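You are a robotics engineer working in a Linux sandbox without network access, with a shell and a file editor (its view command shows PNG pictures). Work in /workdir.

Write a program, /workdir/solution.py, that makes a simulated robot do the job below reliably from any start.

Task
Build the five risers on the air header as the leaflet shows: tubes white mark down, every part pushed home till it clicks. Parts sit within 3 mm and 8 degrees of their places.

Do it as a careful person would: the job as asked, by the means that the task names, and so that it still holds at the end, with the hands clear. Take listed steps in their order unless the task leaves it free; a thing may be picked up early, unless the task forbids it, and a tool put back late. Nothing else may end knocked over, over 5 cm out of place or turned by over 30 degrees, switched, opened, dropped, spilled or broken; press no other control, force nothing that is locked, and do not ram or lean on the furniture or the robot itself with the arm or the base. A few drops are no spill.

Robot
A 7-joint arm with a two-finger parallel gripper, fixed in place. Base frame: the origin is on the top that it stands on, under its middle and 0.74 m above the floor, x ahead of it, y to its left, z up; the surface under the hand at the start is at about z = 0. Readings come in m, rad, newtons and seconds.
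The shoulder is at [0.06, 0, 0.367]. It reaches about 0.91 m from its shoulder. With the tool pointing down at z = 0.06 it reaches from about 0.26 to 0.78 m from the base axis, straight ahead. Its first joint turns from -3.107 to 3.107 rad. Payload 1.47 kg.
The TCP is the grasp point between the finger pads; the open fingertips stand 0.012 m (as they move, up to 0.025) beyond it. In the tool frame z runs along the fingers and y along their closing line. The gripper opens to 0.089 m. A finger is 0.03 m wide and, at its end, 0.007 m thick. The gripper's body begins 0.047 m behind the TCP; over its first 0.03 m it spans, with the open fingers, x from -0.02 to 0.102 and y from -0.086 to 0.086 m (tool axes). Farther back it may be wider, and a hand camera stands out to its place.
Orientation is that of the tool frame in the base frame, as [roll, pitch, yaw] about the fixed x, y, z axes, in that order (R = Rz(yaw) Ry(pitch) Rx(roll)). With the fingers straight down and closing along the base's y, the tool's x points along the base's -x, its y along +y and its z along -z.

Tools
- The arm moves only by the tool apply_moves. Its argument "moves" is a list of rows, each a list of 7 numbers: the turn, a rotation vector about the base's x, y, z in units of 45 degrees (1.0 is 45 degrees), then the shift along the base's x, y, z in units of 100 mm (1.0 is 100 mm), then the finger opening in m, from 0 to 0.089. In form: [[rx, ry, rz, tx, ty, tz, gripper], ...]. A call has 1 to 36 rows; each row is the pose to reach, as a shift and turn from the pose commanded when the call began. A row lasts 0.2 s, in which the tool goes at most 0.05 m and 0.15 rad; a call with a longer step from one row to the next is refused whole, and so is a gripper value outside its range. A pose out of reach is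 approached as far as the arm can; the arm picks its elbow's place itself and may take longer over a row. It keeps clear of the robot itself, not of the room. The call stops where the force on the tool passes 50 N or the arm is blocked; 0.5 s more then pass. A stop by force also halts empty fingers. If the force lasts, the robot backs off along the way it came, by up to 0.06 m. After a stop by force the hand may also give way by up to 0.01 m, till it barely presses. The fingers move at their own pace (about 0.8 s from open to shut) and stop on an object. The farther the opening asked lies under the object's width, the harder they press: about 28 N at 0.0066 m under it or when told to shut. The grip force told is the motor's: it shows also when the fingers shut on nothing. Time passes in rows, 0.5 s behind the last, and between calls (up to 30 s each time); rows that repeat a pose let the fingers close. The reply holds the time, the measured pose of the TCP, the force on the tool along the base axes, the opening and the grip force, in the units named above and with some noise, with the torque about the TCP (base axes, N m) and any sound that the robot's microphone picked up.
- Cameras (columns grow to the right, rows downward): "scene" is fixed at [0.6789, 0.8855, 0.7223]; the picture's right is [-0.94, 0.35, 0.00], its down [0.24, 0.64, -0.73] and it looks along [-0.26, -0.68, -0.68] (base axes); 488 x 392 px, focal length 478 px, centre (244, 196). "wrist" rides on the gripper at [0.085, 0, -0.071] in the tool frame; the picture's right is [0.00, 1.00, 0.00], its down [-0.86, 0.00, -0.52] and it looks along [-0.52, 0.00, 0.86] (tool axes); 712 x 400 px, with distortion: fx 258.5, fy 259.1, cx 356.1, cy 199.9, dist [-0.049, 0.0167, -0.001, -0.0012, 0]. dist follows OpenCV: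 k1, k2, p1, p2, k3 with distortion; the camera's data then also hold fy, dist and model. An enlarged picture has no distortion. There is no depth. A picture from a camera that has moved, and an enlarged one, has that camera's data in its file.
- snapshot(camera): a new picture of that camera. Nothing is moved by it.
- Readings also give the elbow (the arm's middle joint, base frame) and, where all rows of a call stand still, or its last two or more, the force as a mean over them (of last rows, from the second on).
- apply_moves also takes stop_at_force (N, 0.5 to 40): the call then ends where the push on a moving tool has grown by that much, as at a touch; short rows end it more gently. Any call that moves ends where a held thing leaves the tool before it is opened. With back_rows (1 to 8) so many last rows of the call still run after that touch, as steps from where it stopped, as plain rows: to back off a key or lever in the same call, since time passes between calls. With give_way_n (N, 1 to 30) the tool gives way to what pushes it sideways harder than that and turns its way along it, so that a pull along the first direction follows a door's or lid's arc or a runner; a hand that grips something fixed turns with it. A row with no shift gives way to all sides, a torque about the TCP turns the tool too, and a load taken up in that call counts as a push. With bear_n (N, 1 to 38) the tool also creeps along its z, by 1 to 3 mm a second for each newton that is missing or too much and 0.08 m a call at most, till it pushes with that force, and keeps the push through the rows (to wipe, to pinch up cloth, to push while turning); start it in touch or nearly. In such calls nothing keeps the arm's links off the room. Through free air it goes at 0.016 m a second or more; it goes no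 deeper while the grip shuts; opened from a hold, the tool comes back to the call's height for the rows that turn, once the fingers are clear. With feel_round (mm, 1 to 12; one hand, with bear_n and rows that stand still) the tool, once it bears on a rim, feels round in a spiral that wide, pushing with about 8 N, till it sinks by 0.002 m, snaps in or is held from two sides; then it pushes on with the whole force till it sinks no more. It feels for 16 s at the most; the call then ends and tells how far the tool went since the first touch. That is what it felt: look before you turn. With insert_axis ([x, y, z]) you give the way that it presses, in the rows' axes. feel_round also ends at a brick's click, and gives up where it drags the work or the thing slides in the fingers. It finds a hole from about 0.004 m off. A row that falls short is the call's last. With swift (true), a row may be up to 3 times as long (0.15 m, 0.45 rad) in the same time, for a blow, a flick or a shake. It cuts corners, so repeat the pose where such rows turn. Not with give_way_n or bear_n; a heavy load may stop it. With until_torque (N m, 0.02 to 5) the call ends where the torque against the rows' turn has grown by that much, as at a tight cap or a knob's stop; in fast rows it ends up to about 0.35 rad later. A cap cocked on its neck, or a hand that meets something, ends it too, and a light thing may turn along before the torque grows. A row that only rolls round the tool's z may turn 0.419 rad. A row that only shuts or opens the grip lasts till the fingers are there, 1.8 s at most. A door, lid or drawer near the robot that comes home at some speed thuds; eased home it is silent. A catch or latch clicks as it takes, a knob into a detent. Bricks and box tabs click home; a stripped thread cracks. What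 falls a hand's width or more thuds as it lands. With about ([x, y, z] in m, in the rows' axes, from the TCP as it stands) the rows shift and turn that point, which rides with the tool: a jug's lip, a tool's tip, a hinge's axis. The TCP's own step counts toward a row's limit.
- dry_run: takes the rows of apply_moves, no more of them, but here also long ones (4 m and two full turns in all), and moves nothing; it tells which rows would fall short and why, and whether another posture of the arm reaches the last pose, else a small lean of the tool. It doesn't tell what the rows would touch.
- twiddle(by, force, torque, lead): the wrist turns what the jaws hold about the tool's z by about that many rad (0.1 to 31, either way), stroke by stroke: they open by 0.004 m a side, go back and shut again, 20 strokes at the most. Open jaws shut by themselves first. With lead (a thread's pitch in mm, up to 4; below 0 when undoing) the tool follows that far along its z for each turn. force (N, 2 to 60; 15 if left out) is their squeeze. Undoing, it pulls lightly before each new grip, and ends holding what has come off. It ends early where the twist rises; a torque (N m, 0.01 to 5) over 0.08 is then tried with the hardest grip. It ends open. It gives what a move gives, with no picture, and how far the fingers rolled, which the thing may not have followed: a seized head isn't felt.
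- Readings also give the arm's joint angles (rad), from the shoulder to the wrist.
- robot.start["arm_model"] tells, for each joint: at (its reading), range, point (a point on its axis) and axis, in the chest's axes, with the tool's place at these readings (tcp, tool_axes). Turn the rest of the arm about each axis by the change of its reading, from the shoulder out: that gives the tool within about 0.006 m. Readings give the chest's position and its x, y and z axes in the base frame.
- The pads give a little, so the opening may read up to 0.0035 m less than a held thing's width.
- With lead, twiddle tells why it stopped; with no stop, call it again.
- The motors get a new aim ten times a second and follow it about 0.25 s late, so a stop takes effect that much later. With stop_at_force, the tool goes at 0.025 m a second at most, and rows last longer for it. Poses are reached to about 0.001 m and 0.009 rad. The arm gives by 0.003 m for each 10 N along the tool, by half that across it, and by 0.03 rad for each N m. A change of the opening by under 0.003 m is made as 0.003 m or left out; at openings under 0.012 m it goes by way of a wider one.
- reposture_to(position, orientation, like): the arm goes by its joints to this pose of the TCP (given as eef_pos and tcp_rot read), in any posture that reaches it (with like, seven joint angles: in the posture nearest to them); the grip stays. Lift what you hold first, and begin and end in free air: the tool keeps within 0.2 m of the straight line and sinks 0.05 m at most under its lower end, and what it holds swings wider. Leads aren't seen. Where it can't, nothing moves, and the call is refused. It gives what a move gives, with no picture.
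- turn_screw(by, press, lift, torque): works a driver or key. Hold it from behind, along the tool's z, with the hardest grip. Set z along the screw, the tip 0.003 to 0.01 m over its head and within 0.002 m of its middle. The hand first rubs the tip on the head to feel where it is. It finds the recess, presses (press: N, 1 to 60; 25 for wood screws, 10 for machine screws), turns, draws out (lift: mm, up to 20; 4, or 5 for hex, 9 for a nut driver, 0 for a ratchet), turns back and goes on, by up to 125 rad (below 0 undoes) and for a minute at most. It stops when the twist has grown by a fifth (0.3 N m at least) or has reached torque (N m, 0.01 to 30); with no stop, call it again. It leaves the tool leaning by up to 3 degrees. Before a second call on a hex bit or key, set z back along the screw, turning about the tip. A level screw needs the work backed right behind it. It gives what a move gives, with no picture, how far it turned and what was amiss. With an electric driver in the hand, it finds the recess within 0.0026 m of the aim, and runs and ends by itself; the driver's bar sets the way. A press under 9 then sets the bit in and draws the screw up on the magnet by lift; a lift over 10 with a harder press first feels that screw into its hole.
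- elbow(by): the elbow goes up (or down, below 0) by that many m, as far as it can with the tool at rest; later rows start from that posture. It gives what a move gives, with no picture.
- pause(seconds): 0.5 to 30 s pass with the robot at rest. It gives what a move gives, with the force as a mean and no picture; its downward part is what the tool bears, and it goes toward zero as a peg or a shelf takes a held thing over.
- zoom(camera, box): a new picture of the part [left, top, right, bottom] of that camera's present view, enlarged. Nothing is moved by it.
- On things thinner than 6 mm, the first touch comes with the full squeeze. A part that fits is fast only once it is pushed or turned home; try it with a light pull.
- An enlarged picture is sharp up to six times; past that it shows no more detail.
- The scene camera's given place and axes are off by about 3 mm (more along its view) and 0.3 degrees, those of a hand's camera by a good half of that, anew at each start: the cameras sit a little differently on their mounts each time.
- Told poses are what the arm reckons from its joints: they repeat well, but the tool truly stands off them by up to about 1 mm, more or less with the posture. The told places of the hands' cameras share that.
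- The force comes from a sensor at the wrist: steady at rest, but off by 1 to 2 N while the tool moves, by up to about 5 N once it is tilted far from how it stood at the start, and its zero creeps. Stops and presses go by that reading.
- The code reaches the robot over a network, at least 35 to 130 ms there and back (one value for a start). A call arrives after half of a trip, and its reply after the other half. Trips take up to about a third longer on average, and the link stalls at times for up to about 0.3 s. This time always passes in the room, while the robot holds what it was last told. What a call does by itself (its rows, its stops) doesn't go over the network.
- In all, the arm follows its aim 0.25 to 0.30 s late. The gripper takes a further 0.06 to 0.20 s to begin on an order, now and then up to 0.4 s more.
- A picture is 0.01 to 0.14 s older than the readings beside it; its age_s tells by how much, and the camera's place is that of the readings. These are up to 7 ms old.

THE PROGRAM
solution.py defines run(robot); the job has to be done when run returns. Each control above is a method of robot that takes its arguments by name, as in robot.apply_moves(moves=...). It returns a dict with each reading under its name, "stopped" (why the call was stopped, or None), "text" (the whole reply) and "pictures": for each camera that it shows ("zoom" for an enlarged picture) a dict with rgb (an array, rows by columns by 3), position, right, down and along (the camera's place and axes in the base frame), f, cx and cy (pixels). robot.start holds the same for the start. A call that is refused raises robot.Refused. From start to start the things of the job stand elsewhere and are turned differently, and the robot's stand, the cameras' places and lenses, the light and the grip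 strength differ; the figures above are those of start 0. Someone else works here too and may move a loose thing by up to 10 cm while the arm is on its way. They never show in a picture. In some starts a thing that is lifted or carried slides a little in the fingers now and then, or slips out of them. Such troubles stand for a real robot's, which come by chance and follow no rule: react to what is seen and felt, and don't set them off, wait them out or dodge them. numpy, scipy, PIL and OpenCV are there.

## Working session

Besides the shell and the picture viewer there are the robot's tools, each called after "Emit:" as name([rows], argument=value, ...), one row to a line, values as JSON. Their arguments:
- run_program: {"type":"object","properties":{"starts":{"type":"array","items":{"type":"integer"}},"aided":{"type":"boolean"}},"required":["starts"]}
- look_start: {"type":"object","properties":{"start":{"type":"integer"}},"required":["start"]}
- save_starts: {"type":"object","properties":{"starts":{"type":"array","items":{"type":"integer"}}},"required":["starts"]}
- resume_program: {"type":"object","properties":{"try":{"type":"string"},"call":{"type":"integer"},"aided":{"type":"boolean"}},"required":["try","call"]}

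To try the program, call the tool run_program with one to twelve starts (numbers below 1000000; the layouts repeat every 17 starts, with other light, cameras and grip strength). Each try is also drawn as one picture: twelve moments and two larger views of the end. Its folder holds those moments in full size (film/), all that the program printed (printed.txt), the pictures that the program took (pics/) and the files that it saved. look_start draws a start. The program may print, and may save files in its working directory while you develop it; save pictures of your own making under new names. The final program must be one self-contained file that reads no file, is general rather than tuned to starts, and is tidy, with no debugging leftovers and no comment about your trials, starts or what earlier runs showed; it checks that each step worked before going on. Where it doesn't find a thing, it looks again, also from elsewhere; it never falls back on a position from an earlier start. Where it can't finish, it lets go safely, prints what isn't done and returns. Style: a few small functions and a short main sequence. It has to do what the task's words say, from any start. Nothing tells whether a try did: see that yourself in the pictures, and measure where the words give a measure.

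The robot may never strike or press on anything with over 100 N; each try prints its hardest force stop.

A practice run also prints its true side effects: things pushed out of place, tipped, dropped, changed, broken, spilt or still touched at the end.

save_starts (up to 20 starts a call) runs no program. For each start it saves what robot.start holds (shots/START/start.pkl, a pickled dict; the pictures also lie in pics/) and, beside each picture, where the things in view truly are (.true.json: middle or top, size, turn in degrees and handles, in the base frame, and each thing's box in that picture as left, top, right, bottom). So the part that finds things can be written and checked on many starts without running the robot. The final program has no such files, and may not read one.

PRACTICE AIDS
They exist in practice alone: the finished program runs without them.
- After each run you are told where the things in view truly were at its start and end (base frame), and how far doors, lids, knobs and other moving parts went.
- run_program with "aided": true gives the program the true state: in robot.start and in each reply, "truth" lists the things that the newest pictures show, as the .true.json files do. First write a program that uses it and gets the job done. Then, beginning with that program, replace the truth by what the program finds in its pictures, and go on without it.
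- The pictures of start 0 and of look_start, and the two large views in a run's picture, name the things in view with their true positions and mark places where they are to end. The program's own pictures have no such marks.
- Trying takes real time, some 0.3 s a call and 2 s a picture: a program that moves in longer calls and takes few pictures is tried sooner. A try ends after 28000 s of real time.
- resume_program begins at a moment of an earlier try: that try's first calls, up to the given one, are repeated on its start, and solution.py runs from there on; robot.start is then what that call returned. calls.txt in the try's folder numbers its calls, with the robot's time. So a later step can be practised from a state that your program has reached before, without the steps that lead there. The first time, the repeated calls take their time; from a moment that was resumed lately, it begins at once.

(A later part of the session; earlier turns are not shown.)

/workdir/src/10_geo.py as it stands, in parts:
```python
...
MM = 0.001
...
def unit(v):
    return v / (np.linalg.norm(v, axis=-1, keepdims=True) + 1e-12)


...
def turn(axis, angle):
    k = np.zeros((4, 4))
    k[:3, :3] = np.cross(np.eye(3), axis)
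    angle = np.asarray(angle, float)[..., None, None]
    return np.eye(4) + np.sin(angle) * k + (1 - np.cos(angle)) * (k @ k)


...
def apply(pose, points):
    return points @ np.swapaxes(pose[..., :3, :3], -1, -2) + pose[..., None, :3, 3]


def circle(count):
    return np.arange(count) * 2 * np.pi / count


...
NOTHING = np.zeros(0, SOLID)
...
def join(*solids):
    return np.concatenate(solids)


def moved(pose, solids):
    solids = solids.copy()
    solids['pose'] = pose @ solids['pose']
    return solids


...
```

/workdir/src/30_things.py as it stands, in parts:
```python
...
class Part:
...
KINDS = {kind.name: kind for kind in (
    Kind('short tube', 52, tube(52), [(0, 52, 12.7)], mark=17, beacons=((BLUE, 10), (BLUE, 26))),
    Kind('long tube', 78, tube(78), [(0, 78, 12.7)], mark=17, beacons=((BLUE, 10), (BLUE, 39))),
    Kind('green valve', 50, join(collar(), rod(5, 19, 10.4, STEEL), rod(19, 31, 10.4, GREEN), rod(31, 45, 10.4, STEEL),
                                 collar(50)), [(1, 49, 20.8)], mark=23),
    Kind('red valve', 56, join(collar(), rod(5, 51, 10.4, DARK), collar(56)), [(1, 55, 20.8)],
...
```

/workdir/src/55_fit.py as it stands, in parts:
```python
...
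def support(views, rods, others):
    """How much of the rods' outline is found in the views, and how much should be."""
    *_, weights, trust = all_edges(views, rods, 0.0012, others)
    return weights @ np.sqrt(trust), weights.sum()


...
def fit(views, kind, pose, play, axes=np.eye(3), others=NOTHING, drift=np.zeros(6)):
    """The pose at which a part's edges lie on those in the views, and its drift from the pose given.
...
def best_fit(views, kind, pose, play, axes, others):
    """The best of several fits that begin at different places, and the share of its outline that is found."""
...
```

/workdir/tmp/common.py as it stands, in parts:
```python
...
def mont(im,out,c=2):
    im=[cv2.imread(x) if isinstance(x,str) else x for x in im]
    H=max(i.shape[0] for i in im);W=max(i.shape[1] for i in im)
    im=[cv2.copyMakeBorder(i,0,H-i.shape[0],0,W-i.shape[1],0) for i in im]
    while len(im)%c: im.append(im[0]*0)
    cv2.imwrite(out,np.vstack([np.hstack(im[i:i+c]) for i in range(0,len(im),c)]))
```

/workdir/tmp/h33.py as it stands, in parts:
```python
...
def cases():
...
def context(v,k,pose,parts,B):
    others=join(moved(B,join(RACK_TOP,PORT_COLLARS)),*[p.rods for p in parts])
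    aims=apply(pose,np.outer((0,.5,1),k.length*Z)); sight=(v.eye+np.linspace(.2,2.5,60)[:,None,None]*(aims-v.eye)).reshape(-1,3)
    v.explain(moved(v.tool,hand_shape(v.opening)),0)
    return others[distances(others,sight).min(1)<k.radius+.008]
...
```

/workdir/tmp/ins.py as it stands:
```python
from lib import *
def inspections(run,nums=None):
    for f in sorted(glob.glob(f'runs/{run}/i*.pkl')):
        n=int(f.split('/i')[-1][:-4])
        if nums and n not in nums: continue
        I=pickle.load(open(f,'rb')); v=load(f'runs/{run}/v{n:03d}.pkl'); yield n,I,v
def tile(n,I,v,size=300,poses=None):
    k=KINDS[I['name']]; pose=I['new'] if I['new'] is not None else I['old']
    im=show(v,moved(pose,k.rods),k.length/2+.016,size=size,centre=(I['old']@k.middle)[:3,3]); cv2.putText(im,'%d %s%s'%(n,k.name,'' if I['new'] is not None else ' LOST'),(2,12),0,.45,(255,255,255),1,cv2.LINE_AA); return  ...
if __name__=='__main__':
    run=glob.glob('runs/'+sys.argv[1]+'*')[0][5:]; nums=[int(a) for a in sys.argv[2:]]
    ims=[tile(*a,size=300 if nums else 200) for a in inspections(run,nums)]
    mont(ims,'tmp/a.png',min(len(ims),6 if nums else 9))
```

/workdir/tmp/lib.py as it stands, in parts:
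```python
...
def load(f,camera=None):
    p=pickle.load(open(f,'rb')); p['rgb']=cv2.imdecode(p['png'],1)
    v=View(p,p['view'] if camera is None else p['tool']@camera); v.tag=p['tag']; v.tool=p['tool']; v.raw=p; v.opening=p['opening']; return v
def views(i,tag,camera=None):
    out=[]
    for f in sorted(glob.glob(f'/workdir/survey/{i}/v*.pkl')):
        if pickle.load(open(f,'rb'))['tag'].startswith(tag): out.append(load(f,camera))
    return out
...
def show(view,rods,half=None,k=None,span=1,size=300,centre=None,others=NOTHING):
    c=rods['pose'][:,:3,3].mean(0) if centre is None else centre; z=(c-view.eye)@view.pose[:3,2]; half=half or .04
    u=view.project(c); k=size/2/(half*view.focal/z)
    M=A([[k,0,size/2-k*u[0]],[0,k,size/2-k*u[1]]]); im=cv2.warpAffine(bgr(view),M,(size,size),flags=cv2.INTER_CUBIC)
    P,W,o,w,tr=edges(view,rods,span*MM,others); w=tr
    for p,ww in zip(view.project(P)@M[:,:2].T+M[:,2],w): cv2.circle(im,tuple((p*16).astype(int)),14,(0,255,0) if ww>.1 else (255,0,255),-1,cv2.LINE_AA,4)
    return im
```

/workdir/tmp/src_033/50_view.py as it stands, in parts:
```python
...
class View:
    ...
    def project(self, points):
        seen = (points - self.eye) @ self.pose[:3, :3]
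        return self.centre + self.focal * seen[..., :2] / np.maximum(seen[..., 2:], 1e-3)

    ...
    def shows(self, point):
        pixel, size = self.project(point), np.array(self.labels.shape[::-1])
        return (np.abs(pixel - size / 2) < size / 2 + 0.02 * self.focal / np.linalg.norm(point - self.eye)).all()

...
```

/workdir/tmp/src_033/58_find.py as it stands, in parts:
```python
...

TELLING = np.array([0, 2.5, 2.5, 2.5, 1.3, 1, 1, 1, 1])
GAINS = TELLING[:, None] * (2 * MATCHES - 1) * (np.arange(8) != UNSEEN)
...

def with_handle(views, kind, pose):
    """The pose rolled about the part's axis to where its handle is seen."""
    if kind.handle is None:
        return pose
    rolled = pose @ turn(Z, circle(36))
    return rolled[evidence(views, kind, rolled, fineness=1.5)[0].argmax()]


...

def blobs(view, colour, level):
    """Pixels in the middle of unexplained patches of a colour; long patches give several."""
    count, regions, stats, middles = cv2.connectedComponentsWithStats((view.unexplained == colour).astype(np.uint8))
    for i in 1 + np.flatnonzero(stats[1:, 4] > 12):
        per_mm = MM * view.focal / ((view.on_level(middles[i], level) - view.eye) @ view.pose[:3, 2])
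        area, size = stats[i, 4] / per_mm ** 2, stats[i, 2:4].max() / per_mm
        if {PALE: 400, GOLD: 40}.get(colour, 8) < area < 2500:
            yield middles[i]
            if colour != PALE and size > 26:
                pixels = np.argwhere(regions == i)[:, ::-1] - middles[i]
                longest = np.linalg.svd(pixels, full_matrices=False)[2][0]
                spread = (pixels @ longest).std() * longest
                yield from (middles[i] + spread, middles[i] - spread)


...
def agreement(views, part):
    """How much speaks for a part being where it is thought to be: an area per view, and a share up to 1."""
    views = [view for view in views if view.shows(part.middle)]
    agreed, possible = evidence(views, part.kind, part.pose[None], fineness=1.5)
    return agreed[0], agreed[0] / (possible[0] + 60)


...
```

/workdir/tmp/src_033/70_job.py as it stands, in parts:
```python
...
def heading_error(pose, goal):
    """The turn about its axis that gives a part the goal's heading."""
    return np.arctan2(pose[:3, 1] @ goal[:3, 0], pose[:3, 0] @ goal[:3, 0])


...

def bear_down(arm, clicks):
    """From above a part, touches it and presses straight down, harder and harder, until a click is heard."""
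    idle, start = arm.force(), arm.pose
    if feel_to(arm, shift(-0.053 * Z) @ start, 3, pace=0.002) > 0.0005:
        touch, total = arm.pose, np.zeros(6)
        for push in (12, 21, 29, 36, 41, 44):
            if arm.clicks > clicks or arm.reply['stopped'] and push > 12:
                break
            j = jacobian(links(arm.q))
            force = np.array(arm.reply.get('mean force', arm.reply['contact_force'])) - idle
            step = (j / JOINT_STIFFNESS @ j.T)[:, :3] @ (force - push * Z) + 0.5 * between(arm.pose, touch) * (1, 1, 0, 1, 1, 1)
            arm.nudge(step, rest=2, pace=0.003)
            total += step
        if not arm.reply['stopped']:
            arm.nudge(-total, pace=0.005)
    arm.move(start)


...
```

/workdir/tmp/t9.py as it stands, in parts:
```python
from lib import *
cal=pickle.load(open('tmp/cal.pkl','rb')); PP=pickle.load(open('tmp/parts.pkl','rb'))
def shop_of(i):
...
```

View /workdir/tmp/a.png

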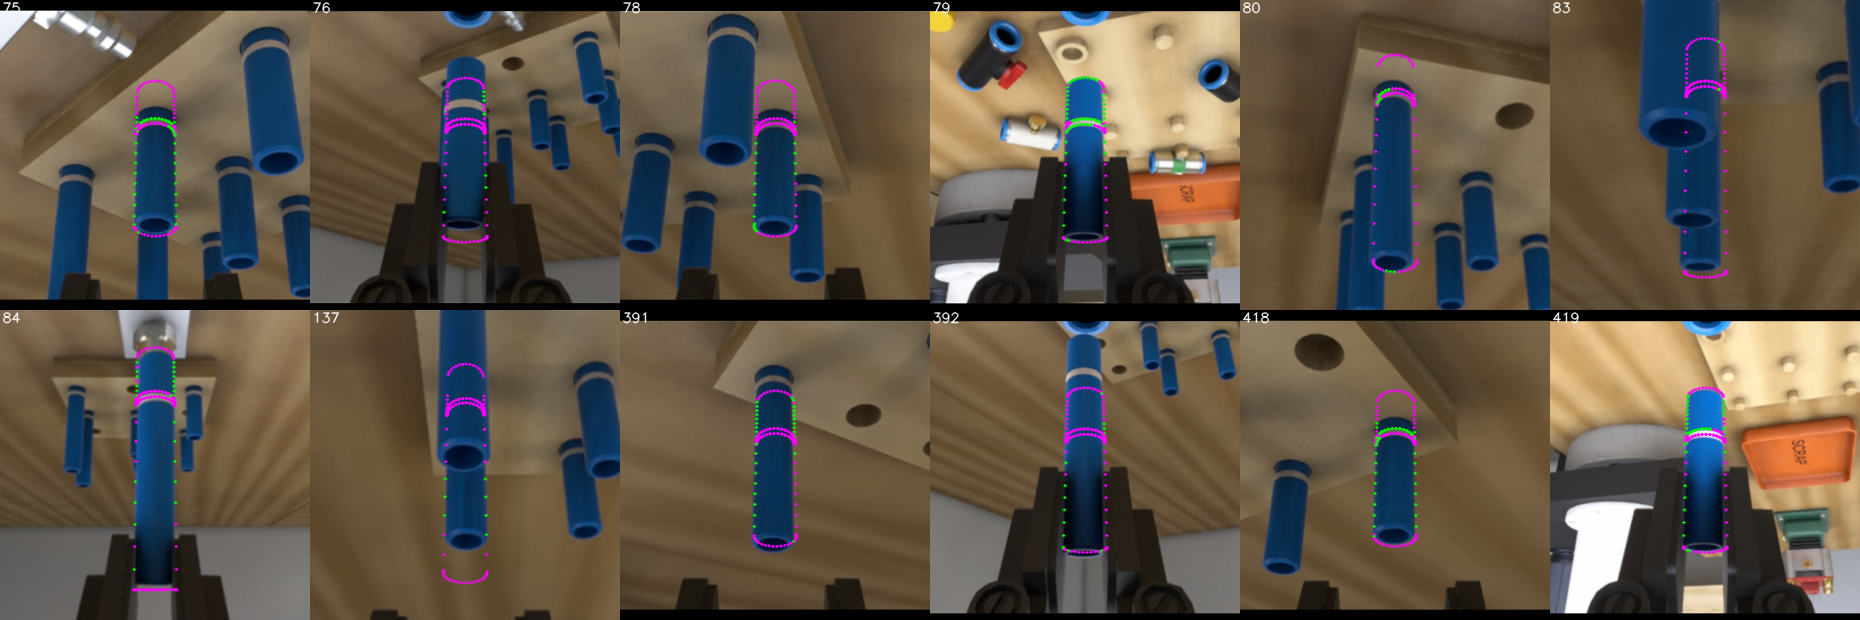

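```bash
cd /workdir; export OMP_NUM_THREADS=1 OPENBLAS_NUM_THREADS=1; sed -i 's/TELLING = np.array(\[0, 2.5, 2.5, 2.5, 1.3, 1, 1, 1, 1\])/TELLING = np.array([0, 2.5, 2.5, 2.5, 1.3, 1, 1, 1, 1, 0])/' src/58_find.py; python tmp/h33.py
```

```text
66 coupler  [-0.4  4.4 -0.2] [ 0.1 -1.1 -0.2] 0.64 n112 [0.01 0.   0.02 0.  ] 0 0.1s
75 short tube  [ 0.2 -0.2 -0.1] [ 0. -0.  0.] 0.59 n73 [0.55 0.04 0.03 0.18] 10 0.1s
76 short tube H [6.5 0.1 0.7] [-0.1  6.6  0.1] 0.63 n67 [] 11 0.1s
77 short tube H [ 0.4 -0.2 -0.9] [ 0.2  0.6 -0.1] 0.65 n56 [] 12 0.1s
78 short tube  [ 1.3 -0.4 -0. ] [ 0.  -0.1 -0. ] 0.55 n71 [0.39 0.   0.7  0.07] 14 0.1s
79 short tube H [-0.2 -0.4  0.8] [ 0.2  1.9 -0.1] 0.72 n89 [] 0 0.1s
80 long tube  [ 1.5 -0.8 -0. ] [ 0.3 -0.1  0. ] 0.56 n49 [0.16 0.07 0.   0.  ] 11 0.1s
81 long tube  [ 0.3 -1.  -0. ] [ 0.1 -0.1 -0. ] 0.60 n50 [0.17 0.07 0.07 0.  ] 13 0.1s
82 long tube  [-1.7 -5.8 -0. ] [0.1 0.  0. ] 0.27 n24 [0.23 0.11 0.36 0.  ] 13 0.1s
83 long tube  [-3.5 -1.3 -0.3] [ 0.1 -0.1 -0. ] 0.33 n13 [0.07 0.04 0.15 0.  ] 10 0.1s
84 long tube H [-1.1 -0.1  2.2] [-0.4 -1.   0.4] 0.54 n62 [] 11 0.1s
85 long tube H [ 0.5 -0.7 -0.1] [ 0.5  1.7 -0.5] 0.51 n72 [] 10 0.1s
86 short tube  [-0.  -0.7 -0. ] [-0.1  0.   0. ] 0.38 n22 [0.  0.  0.5 0. ] 8 0.1s
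135 long tube  [-0.6  0.5 -0.1] [-0.6 -0.2  0. ] 0.52 n45 [0.   0.   0.56 0.  ] 1 0.1s
136 long tube  [-1.4 -1.5 -0.1] [ 0.  -0.1 -0. ] 0.56 n18 [0.16 0.01 0.13 0.  ] 8 0.1s
137 long tube  [-1.6 -1.5 -0.1] [ 0.  -0.1  0. ] 0.59 n18 [0.13 0.09 0.24 0.  ] 8 0.1s
138 long tube H [ 5.6 -0.8  2.1] [ 0.8  1.5 -0.5] 0.41 n62 [] 7 0.1s
143 long tube  [ 0.   0.1 -0. ] [-0.  -0.  -0.3] 0.01 n85 [0.14 0.   0.17 0.  ] 3 0.1s
324 green valve  [-1.2  2.4 -0.2] [ 0.  -0.  -0.1] 0.57 n230 [0.01 0.02 0.   0.01] 0 0.1s
357 green valve  [ 0.  -1.4 -0.1] [0.2 0.1 0.1] 0.57 n211 [0.   0.01 0.   0.01] 0 0.1s
358 green valve H [-0.  -0.2  0.3] [-0.  -0.1  0.1] 0.49 n164 [] 0 0.1s
359 white valve  [-0.9  1.5  0.1] [-0.1  0.1 -0.2] 0.60 n173 [0.04 0.01 0.01 0.03] 0 0.1s
360 white valve H [0.2 0.1 0.2] [-0.3 -0.3  0.3] 0.47 n109 [] 0 0.1s
365 white valve  [ 1.4 -0.3  0.1] [-0.1  0.1  0.1] 0.64 n162 [0.02 0.01 0.   0.01] 0 0.1s
366 white valve H [-0.3 -0.  -0.7] [-0.1 -0.3  0.1] 0.43 n123 [] 0 0.1s
371 white valve  [0.9 0.2 0. ] [-0.1  0.  -0.3] 0.59 n174 [0.02 0.01 0.01 0.02] 0 0.1s
372 white valve H [-0.2 -0.1 -0.1] [-0.  -0.5  0. ] 0.43 n122 [] 0 0.1s
377 white valve  [ 0.2 -0.8  0.1] [-0.1  0.1  0.3] 0.62 n166 [0.03 0.01 0.   0.02] 0 0.1s
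378 white valve H [ 0.2  0.2 -0.3] [-0.2  0.1  0.2] 0.42 n123 [] 0 0.1s
379 white valve  [ 0.  -0.2 -0.3] [-0.1 -0.  -2.1] 0.46 n99 [0.07 0.04 0.07 0.04] 9 0.0s
380 white valve  [ 0.2 -0.2 -0.5] [-0.1  0.1 38.9] 0.56 n98 [0.03 0.05 0.05 0.02] 9 0.0s
381 white valve  [-1.2 -2.5 -0.5] [-0.6  0.3 -1.9] 0.40 n160 [0.02 0.03 0.02 0.03] 6 0.1s
382 white valve H [ 0.9 -0.1 -2.1] [-0.   1.5 -0. ] 0.59 n104 [] 6 0.1s
383 white valve  [-0.4 -0.8  0.3] [-0.  -0.  32.2] 0.53 n97 [0.02 0.03 0.05 0.05] 9 0.0s
384 white valve  [ 0.6 -0.5  0. ] [ -0.1  -0.  -24.6] 0.48 n91 [0.02 0.01 0.07 0.  ] 14 0.0s
385 end cap  [-0.4  2.9 -0.1] [-0.1  0.1  0.2] 0.61 n106 [0. 0. 0. 0.] 0 0.1s
386 end cap H [-0.1 -0.3  0.9] [ 0.   0.7 -0.1] 0.42 n80 [] 0 0.1s
387 red valve  [-2.1  2.4 -0.1] [0.2 0.4 0.1] 0.63 n193 [0.   0.   0.   0.01] 0 0.1s
388 red valve H [-0.1 -0.1 -0.4] [ 0.  -0.1 -0.5] 0.55 n66 [] 3 0.1s
389 red valve  [ 0.2 -0.1 -0.2] [-0.   0.   0.9] 0.41 n85 [0.01 0.   0.01 0.  ] 18 0.0s
390 red valve  [ 0.3 -0.3 -0. ] [-0.   0.   0.8] 0.46 n95 [0.   0.02 0.   0.  ] 9 0.0s
391 short tube  [ 0.8 -2.8  0.1] [ 0.2 -0.1 -0. ] 0.43 n106 [0.   0.   0.   0.02] 2 0.1s
392 short tube H [ 4.2 -0.5  2.5] [ 0.2  1.3 -0.1] 0.37 n85 [] 3 0.1s
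393 short tube H [ 2.8 -0.   2.5] [-0.1  0.7  0.1] 0.38 n86 [] 3 0.1s
394 short tube H [ 1.9 -0.   1.5] [-0.1  0.2  0.1] 0.41 n88 [] 3 0.1s
415 short tube  [-0.6 -0.2 -0.1] [-0.  0. -0.] 0.51 n79 [0.01 0.   0.   0.02] 8 0.1s
416 short tube H [ 0.4 -0.4  1.4] [ 0.2 -0.8 -0.1] 0.56 n83 [] 3 0.1s
417 short tube H [-2.2  0.2  1.6] [-0.2  1.4  0.1] 0.60 n83 [] 3 0.1s
418 short tube  [ 0.1 -0.4 -0.1] [ 0.1 -0.2  0. ] 0.64 n81 [0. 0. 0. 0.] 2 0.1s
419 short tube H [-0.8 -0.2  0.7] [-0.   1.2  0. ] 0.65 n91 [] 0 0.1s
420 long tube  [-0.4 -0.7 -0.1] [ 0.2 -0.4 -0. ] 0.57 n45 [0.   0.07 0.   0.  ] 4 0.1s
421 long tube H [4.8 0.2 3.1] [-0.1  0.6  0. ] 0.53 n49 [] 0 0.1s
422 long tube H [-1.9 -1.  -0.9] [ 1.1 -1.  -0.2] 0.48 n50 [] 2 0.1s
423 red valve  [0.2 1.  0.1] [-0.1  0.2  0.6] 0.61 n219 [0.   0.01 0.   0.  ] 0 0.1s
424 red valve H [-0.3 -0.4 -0.1] [ 0.1 -0.7 -0.2] 0.47 n173 [] 0 0.1s
425 red valve  [ 0.3 -1.  -0.4] [0.  0.  2.9] 0.42 n91 [0.   0.   0.   0.01] 9 0.0s
426 red valve  [0.1 0.  0.1] [-0.  -0.1  2.8] 0.45 n91 [0.   0.02 0.01 0.  ] 13 0.0s
427 gauge  [ 1.   2.5 -0.3] [-0.1  0.1 -0. ] 0.70 n117 [0.01 0.01 0.02 0.01] 0 0.1s
428 gauge H [-1.5 -0.4  3.2] [-0.   0.3  0. ] 0.62 n116 [] 3 0.1s
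429 short tube  [-6.7  3.3 -0.3] [-0.1 -0.2  0. ] 0.33 n78 [0.37 0.   0.   0.  ] 10 0.1s
434 short tube  [ 0.5 -0.7 -0. ] [0. 0. 0.] 0.38 n26 [0. 0. 0. 0.] 2 0.0s
439 short tube  [-0.2  0.9 -0.1] [-0.2 -0.2  0. ] 0.58 n62 [0.62 0.   0.   0.02] 3 0.1s
448 short tube  [ 0. -0.  0.] [0. 0. 0.] 0.00 n96 [0. 0. 0. 0.] 6 0.1s
453 short tube  [-0.4 -0.3 -0.1] [-0.  -0.1  0. ] 0.58 n81 [0. 0. 0. 0.] 3 0.1s
454 short tube  [ 0.2 -0.9 -0. ] [ 0.3 -0.3  0. ] 0.68 n62 [0. 0. 0. 0.] 7 0.1s
455 short tube H [ 6.1 -0.4 -0.5] [ 0.4  6.9 -0.3] 0.59 n86 [] 2 0.1s
456 short tube H [-0.7 -0.3 -1.6] [ 0.3  0.9 -0.2] 0.60 n85 [] 2 0.1s
457 short tube H [-1.6  0.1 -1.2] [-0.1 -1.9  0.1] 0.59 n90 [] 2 0.1s
462 short tube  [3.7 1.3 0. ] [ 0.  -0.1 -0. ] 0.24 n78 [0. 0. 0. 0.] 4 0.1s
463 short tube  [ 3.6 -1.1  0.1] [ 0.  0. -0.] 0.23 n80 [0. 0. 0. 0.] 3 0.1s
464 short tube  [ 4.5 -4.3  0.3] [-0.2  0.2  0.5] 0.37 n84 [0. 0. 0. 0.] 2 0.1s
465 short tube H [-4.1  0.3 -3. ] [-0.2  0.6  0.3] 0.33 n74 [] 2 0.1s
466 short tube  [-1.4 -4.2 -0. ] [-0.  0. -0.] 0.06 n49 [0.   0.   0.   0.05] 17 0.1s
471 silencer  [ 2.1 -0.5 -0.1] [-0.6 -0.2  1.1] 0.48 n158 [0.   0.01 0.   0.  ] 0 0.1s
472 silencer H [-0.2 -0.2  0.4] [ 0.1 -0.4 -0.3] 0.29 n81 [] 0 0.1s
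473 coupler  [-1.7  4.   0.2] [0.3 0.5 0.8] 0.32 n86 [0.02 0.   0.05 0.01] 3 0.1s
```

View /workdir/tmp/a.png

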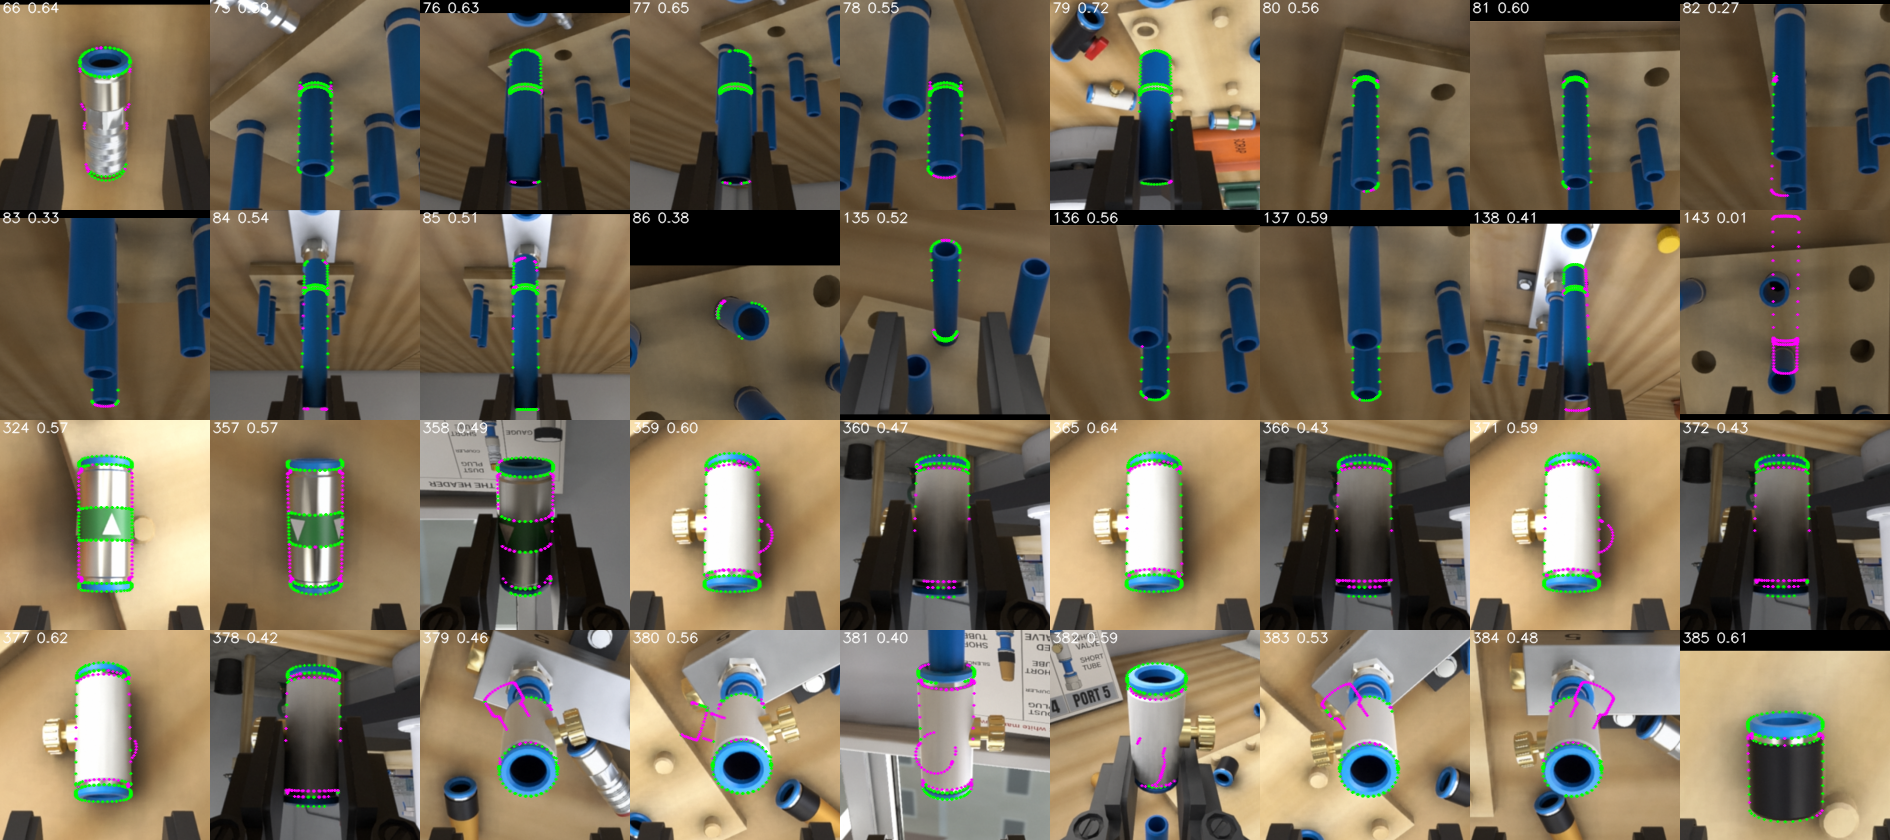

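```bash
cd /workdir; export OMP_NUM_THREADS=1 OPENBLAS_NUM_THREADS=1; python - <<'E'
p='src/58_find.py'; s=open(p).read()
a=s.index("def with_handle("); b=s.index("def blobs(")
s=s[:a]+'''def with_handle(views, kind, pose, others=NOTHING):
    """The pose rolled about the part's axis to where its handle is seen."""
    if not len(kind.handle):
        return pose
    rolled, others = pose @ turn(Z, circle(72)), join(others, moved(pose, kind.body))
    found, expected = np.transpose([support(views, moved(option, kind.handle), others) for option in rolled])
    return rolled[np.argmax(found - 0.15 * expected + np.cos(circle(72)))]


def by_mark(views, kind, pose, doubt=1.0):
    """The pose, or the same end for end if the white mark shows there better by a factor."""
    if kind.mark is None:
        return pose
    outward = np.c_[np.cos(circle(90)), np.sin(circle(90)), np.zeros(90)]
    band = outward * kind.radius + (kind.mark + MM * np.array([-0.5, 0, 0.5]))[:, None, None] * Z
    options, whiteness = (pose, pose @ kind.end_for_end), [0, 0]
    for view, (i, option) in itertools.product(views, enumerate(options)):
        points = apply(option, band)
        facing = (unit(view.eye - points) * (outward @ option[:3, :3].T)).sum(-1)
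        red = cv2.remap(view.smooth[..., 0], view.project(points).astype(np.float32), None, cv2.INTER_LINEAR)
        whiteness[i] += (red * (facing > 0.45)).sum() * view.focal / np.linalg.norm(view.eye - pose[:3, 3])
    by_mark.ratio = whiteness[0] / (whiteness[1] + 1e-9)
    return options[int(whiteness[1] > doubt * whiteness[0])]


'''+s[b:]
open(p,'w').write(s)
E
cat > tmp/v2.py <<'E'
from h33 import *
ims=[]
for n,I,v,k,parts,B,held in cases():
    others=context(v,k,I['old'],parts,B)
    pose,sh=best_fit([v],k,I['old'],I['play'],I['axes'],others)
    if k.mark and sh>.2: by_mark([v],k,pose); print(n,k.name[:5],'H' if held else '','%.2f'%by_mark.ratio,end='; ')
    if len(k.handle):
        t=time.time(); p2=with_handle([v],k,pose,others); t=time.time()-t
        p2,_=fit([v],k,p2,I['play'],I['axes'],others)
        f,e=support([v],moved(p2,k.handle),join(others,moved(p2,k.body)))
        im=show(v,moved(p2,k.rods),k.length/2+.006,size=300,others=others); cv2.putText(im,'%d %.0f/%.0f %.0f %.1fs'%(n,f,e,np.degrees(heading_error(pose,p2)),t),(2,12),0,.45,(255,255,255),1,cv2.LINE_AA); ims.append(im)
    elif k.name in('silencer','coupler'):
        im=show(v,moved(pose,k.rods),k.length/2+.006,size=300,others=others); ims.append(im)
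mont(ims,'tmp/a.png',6)
E
python tmp/v2.py
```

```text
75 short  7.97; 76 short H 11.12; 77 short H 10.96; 78 short  8.64; 79 short H 20.39; 80 long   10.56; 81 long   8.65; 82 long   1.18; 83 long   1.22; 84 long  H 11.00; 85 long  H 11.08; 86 short  0.00; 135 long   6.19; 136 long   2.50; 137 long   1.00; 138 long  H 9.79; 324 green  1.23; 357 green  1.43; 358 green H 1.83; 391 short  1.03; 392 short H 1.06; 393 short H 1.11; 394 short H 1.14; 415 short  10.46; 416 short H 9.46; 417 short H 10.18; 418 short  10.24; 419 short H 24.29; 420 long   7.53; 421 long  H 9.02; 422 long  H 10.26; 429 short  0.95; 434 short  0.00; 439 short  5.17; 453 short  8.79; 454 short  7.86; 455 short H 18.53; 456 short H 15.75; 457 short H 15.48; 462 short  1.07; 463 short  0.80; 464 short  9.68; 465 short H 7.73; 
```

View /workdir/tmp/a.png

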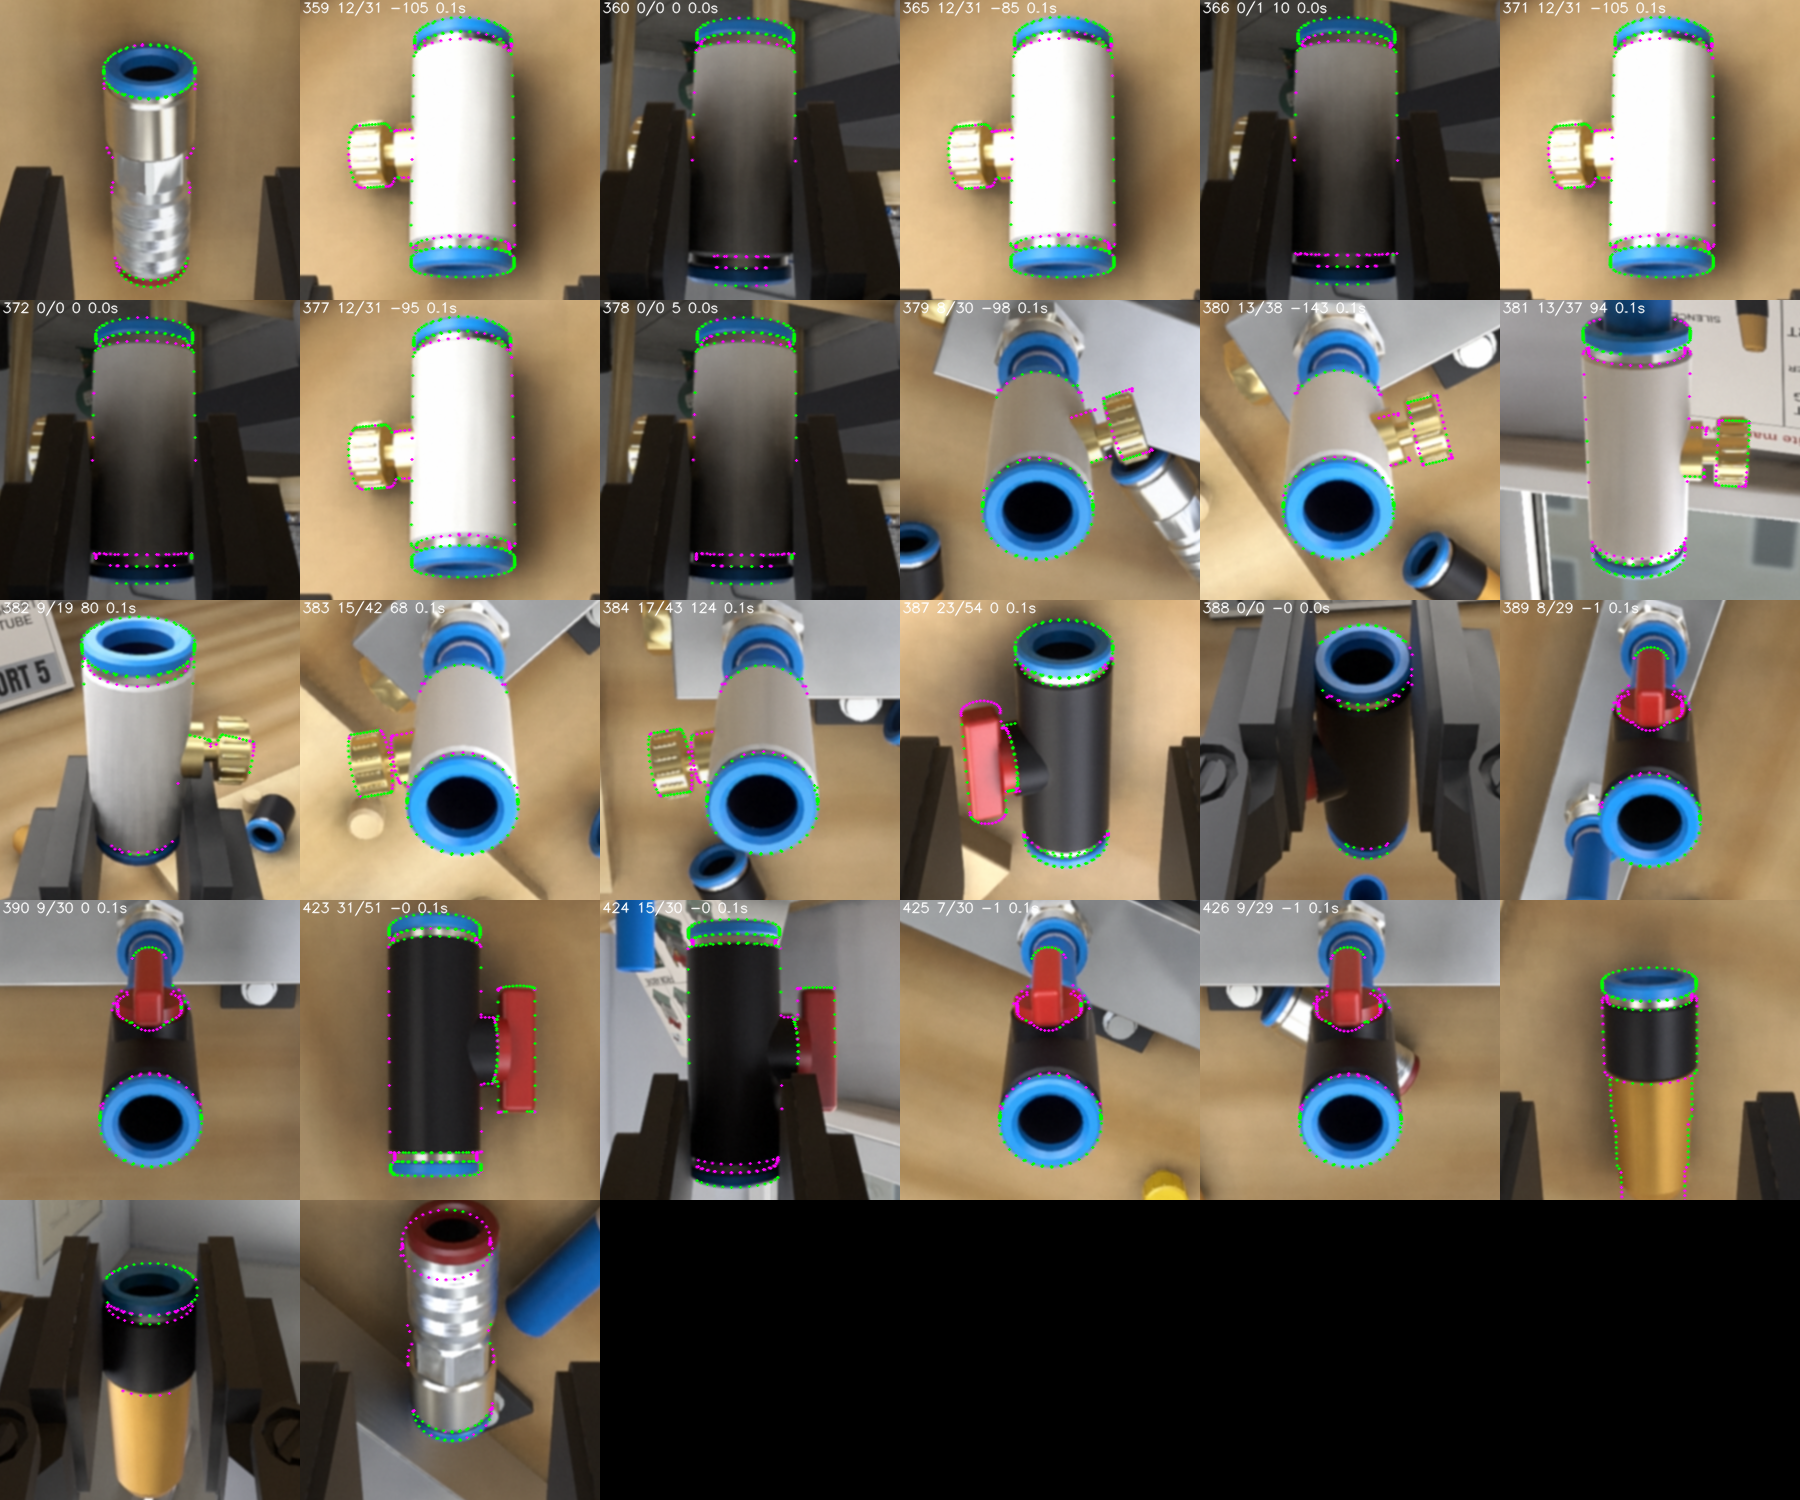

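```bash
cd /workdir; grep -E '==|bear_down t=' runs/033_start14/log.txt | sed -e 's/T \[[^]]*\]//' | awk '/== P/{h=$0; n=0; next} /bear_down t=/{if(n==0)print h; n++; if(n>1) print}' | cut -c1-130 | sed -e 's/bear_down//' | tail -82
```

```text
1153 1046      t=1177 [ 368.3 -187.8  145.2] F [4.37, -1.17, 26.81]  o 0.0 
1154 1047      t=1179 [ 368.7 -187.6  145.1] F [4.21, -1.41, 31.3]  o 0.0 
1156 1048      t=1180 [ 368.7 -187.5  145.1] F [3.68, -1.56, 37.44]  o 0.0 
1159 1049      t=1182 [ 370.  -188.2  145.5] F [0.6, -0.6, 0.6]  o 0.0 
1159 1050      t=1182 [ 370.5 -188.2  195.9] F [0.2, -0.3, -0.4]  o 0.0 
1159 1050 == P5 white valve
1208 1094      t=1247 [ 371.5 -188.9  147. ] F [0.2, -0.2, 0.3]  o 0.0 ["stopped in row 27: the force on the tool changed
1210 1095      t=1249 [ 369.5 -188.2  146.8] F [1.19, -0.48, 5.23]  o 0.0 
1212 1096      t=1250 [ 368.8 -188.5  146.8] F [2.46, -0.87, 9.95]  o 0.0 
1213 1097      t=1251 [ 368.8 -188.7  146.6] F [2.16, -0.99, 19.26]  o 0.0 
1215 1098      t=1253 [ 368.  -188.4  146.5] F [2.44, -0.88, 23.63]  o 0.0 
1217 1099      t=1254 [ 367.8 -188.2  145.5] F [3.03, -1.65, 30.17]  o 0.0 ['heard: snap']
1218 1100      t=1256 [ 370.5 -188.   146.9] F [0.5, -0.2, -0.3]  o 0.0 
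1219 1101      t=1256 [ 370.3 -188.9  196.1] F [0.3, -0.6, -0.3]  o 0.0 
1219 1101 == P3 end cap
1255 1129      t=1301 [ 510.8 -188.6  148.3] F [0.2, -0.3, 0.4]  o 0.0 ["stopped in row 27: the force on the tool changed
1256 1130      t=1303 [ 510.  -188.   148.3] F [1.2, -0.63, 8.64]  o 0.0 
1258 1131      t=1304 [ 509.8 -187.8  148.1] F [2.39, -1.16, 17.04]  o 0.0 
1259 1132      t=1306 [ 509.9 -188.   147.1] F [3.89, -1.12, 22.59]  o 0.0 ['heard: snap']
1261 1133      t=1307 [ 509.9 -188.5  148.1] F [0.4, -0.6, 0.0]  o 0.0 
1262 1134      t=1308 [ 510.7 -187.5  198.1] F [0.2, -0.6, -0.1]  o 0.0 
1262 1134 == P2 red valve
1315 1177      t=1378 [ 580.4 -188.5  178.2] F [0.4, -0.7, 0.9]  o 0.0 ["stopped in row 27: the force on the tool changed
1317 1178      t=1380 [ 579.3 -187.9  178.1] F [1.05, -0.74, 9.43]  o 0.0 
1318 1179      t=1381 [ 579.3 -188.   176.6] F [1.99, -1.25, 17.32]  o 0.0 ['heard: snap']
1320 1180      t=1383 [ 580.7 -188.6  178.2] F [0.6, -0.7, 0.4]  o 0.0 
1320 1181      t=1384 [ 579.3 -188.1  227.2] F [0.4, -0.2, -0.1]  o 0.0 
1450 1250 == P1 short tube
1514 1282      t=1573 [ 650.6 -188.2  182.7] F [-0.1, -0.1, 1.2]  o 0.0 ["stopped in row 27: the force on the tool change
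1515 1283      t=1575 [ 649.8 -187.9  182.5] F [0.29, -0.56, 10.23]  o 0.0 
1517 1284      t=1576 [ 649.1 -187.2  182. ] F [0.32, -0.71, 18.89]  o 0.0 
1519 1285      t=1578 [ 649.1 -187.8  181.3] F [0.52, -0.67, 26.53]  o 0.0 ['heard: snap']
1521 1286      t=1580 [ 649.9 -188.2  182.3] F [0.0, 0.0, 0.3]  o 0.0 
1522 1287      t=1581 [ 651.  -188.5  231.2] F [-0.1, -0.2, 0.1]  o 0.0 
1522 1287 == P5 short tube
1576 1313      t=1643 [ 371.3 -188.5  182.8] F [-0.1, -0.4, 1.0]  o 0.0 ["stopped in row 27: the force on the tool change
1578 1314      t=1644 [ 369.1 -188.1  182.6] F [0.71, -0.32, 7.02]  o 0.0 
1579 1315      t=1646 [ 369.3 -187.2  182.4] F [1.24, -0.56, 13.84]  o 0.0 
1581 1316      t=1647 [ 368.  -187.8  181.4] F [2.38, -0.65, 19.22]  o 0.0 ['heard: snap']
1582 1317      t=1648 [ 371.1 -188.4  182.6] F [0.3, -0.3, 0.1]  o 0.0 
1583 1318      t=1649 [ 369.5 -188.6  232.1] F [0.0, -0.2, 0.2]  o 0.0 
1583 1318 == P4 long tube
1640 1351      t=1721 [ 440.7 -188.7  138.8] F [0.4, -0.1, 1.1]  o 0.0 ["stopped in row 27: the force on the tool changed
1642 1352      t=1722 [ 438.9 -188.3  138.9] F [0.77, -0.06, 6.65]  o 0.0 
1643 1353      t=1723 [ 437.8 -188.   138.5] F [0.89, -0.17, 12.53]  o 0.0 
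1644 1354      t=1725 [ 439.2 -187.7  137.5] F [6.3, -0.86, 15.7]  o 0.0 ['heard: snap']
1645 1355      t=1726 [ 440.2 -187.9  138.7] F [0.2, -0.1, 0.2]  o 0.0 
1646 1356      t=1727 [ 440.9 -188.4  188.4] F [0.3, -0.2, 0.5]  o 0.0 
1646 1356 == P4 red valve
1695 1395      t=1792 [ 441.1 -188.5  179.2] F [0.1, -0.1, 1.0]  o 0.0 ["stopped in row 27: the force on the tool changed
1696 1396      t=1794 [ 439.  -188.1  179. ] F [0.94, -0.35, 5.02]  o 0.0 
1698 1397      t=1795 [ 438.9 -188.   178.8] F [1.38, -0.78, 10.98]  o 0.0 
1699 1398      t=1796 [ 437.7 -188.1  178.5] F [1.87, -0.6, 17.3]  o 0.0 
1701 1399      t=1798 [ 437.2 -187.8  178.1] F [1.29, -0.4, 23.76]  o 0.0 
1702 1400      t=1799 [ 437.8 -187.9  177.4] F [1.99, -0.86, 30.16]  o 0.0 ['heard: snap']
1703 1401      t=1801 [ 440.5 -188.6  178.9] F [0.2, -0.2, 0.5]  o 0.0 
1704 1402      t=1802 [ 439.8 -188.1  227.7] F [0.1, 0.2, 0.5]  o 0.0 
1704 1402 == P1 gauge
1732 1428      t=1845 [ 650.3 -188.9  210.8] F [-0.2, 0.0, 1.4]  o 0.0 ["stopped in row 27: the force on the tool changed
1734 1429      t=1847 [ 649.7 -187.8  210.6] F [0.67, -1.06, 10.36]  o 0.0 
1735 1430      t=1849 [ 649.8 -188.5  210.3] F [0.53, -0.73, 19.02]  o 0.0 
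1737 1431      t=1850 [ 649.1 -189.4  209.3] F [0.93, -0.99, 26.44]  o 0.0 ['heard: snap']
1738 1432      t=1852 [ 650.4 -187.9  210.5] F [-0.1, -0.4, 0.7]  o 0.0 
1738 1433      t=1853 [ 650.2 -188.   259.3] F [-0.4, -0.2, 0.1]  o 0.0 
1959 1591 == P4 short tube
1988 1617      t=2146 [ 440.4 -188.6  210.4] F [0.0, -0.6, 0.0]  o 0.0 
1989 1618      t=2147 [ 437.3 -186.7  205.5] F [-0.07, -0.67, -0.07]  o 0.0 
1990 1619      t=2149 [ 432.3 -185.7  196.5] F [-0.16, -0.45, -0.01]  o 0.0 
1991 1620      t=2151 [ 428.5 -183.3  184.9] F [-0.14, -0.69, 0.06]  o 0.0 
1992 1621      t=2153 [ 425.6 -183.2  177.7] F [-1.39, 0.31, 13.38]  o 0.0 
1994 1622      t=2155 [ 428.4 -183.6  177.5] F [-6.44, 1.56, 34.68]  o 0.0 
1995 1623      t=2156 [ 429.6 -184.9  177.3] F [-9.87, 3.81, 46.91]  o 0.0 
1998 1624      t=2159 [ 441.  -188.4  210.7] F [0.0, -0.4, 0.1]  o 0.0 
1999 1625      t=2160 [ 439.8 -188.4  263.1] F [-0.1, -0.4, -0.3]  o 0.0 
2007 1636 == P5 silencer
2051 1668      t=2222 [ 370.7 -188.4  218. ] F [-0.3, -0.6, 1.2]  o 0.0 
2053 1669      t=2224 [ 369.5 -187.7  218. ] F [0.09, -0.94, 5.89]  o 0.0 
2054 1670      t=2225 [ 369.6 -186.7  217.6] F [0.34, -1.64, 13.08]  o 0.0 
2056 1671      t=2226 [ 368.9 -186.3  217.7] F [0.44, -1.81, 20.5]  o 0.0 
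2058 1672      t=2228 [ 367.8 -186.3  216.6] F [0.53, -1.75, 26.05]  o 0.0 ['heard: snap']
2059 1673      t=2229 [ 370.8 -187.8  217.7] F [0.0, -0.7, 0.2]  o 0.0 
2060 1674      t=2230 [ 369.9 -188.4  270.3] F [-0.2, -0.8, 0.4]  o 0.0 
```

```bash
cd /workdir; export OMP_NUM_THREADS=1 OPENBLAS_NUM_THREADS=1; cat > tmp/v3.py <<'E'
from lib import *
cal=pickle.load(open('tmp/cal.pkl','rb')); PP=pickle.load(open('tmp/parts.pkl','rb'))
ims=[]
for i in range(17):
    B,C=cal[i]; V=views(i,'survey',C)
    for k,p in PP[i]:
        if k=='silencer':
            part=Part(KINDS[k],p); v=max([v for v in V if v.shows(part.middle)],key=lambda v:agreement([v],part)[0])
            im=show(v,part.rods,.036,size=300); cv2.putText(im,'%d t%.0f'%(i,np.degrees(np.arccos(p[2,2]))),(2,12),0,.45,(255,255,255),1,cv2.LINE_AA); ims.append(im)
mont(ims,'tmp/a.png',6)
E
python tmp/v3.py
```

```text
(no output)
```

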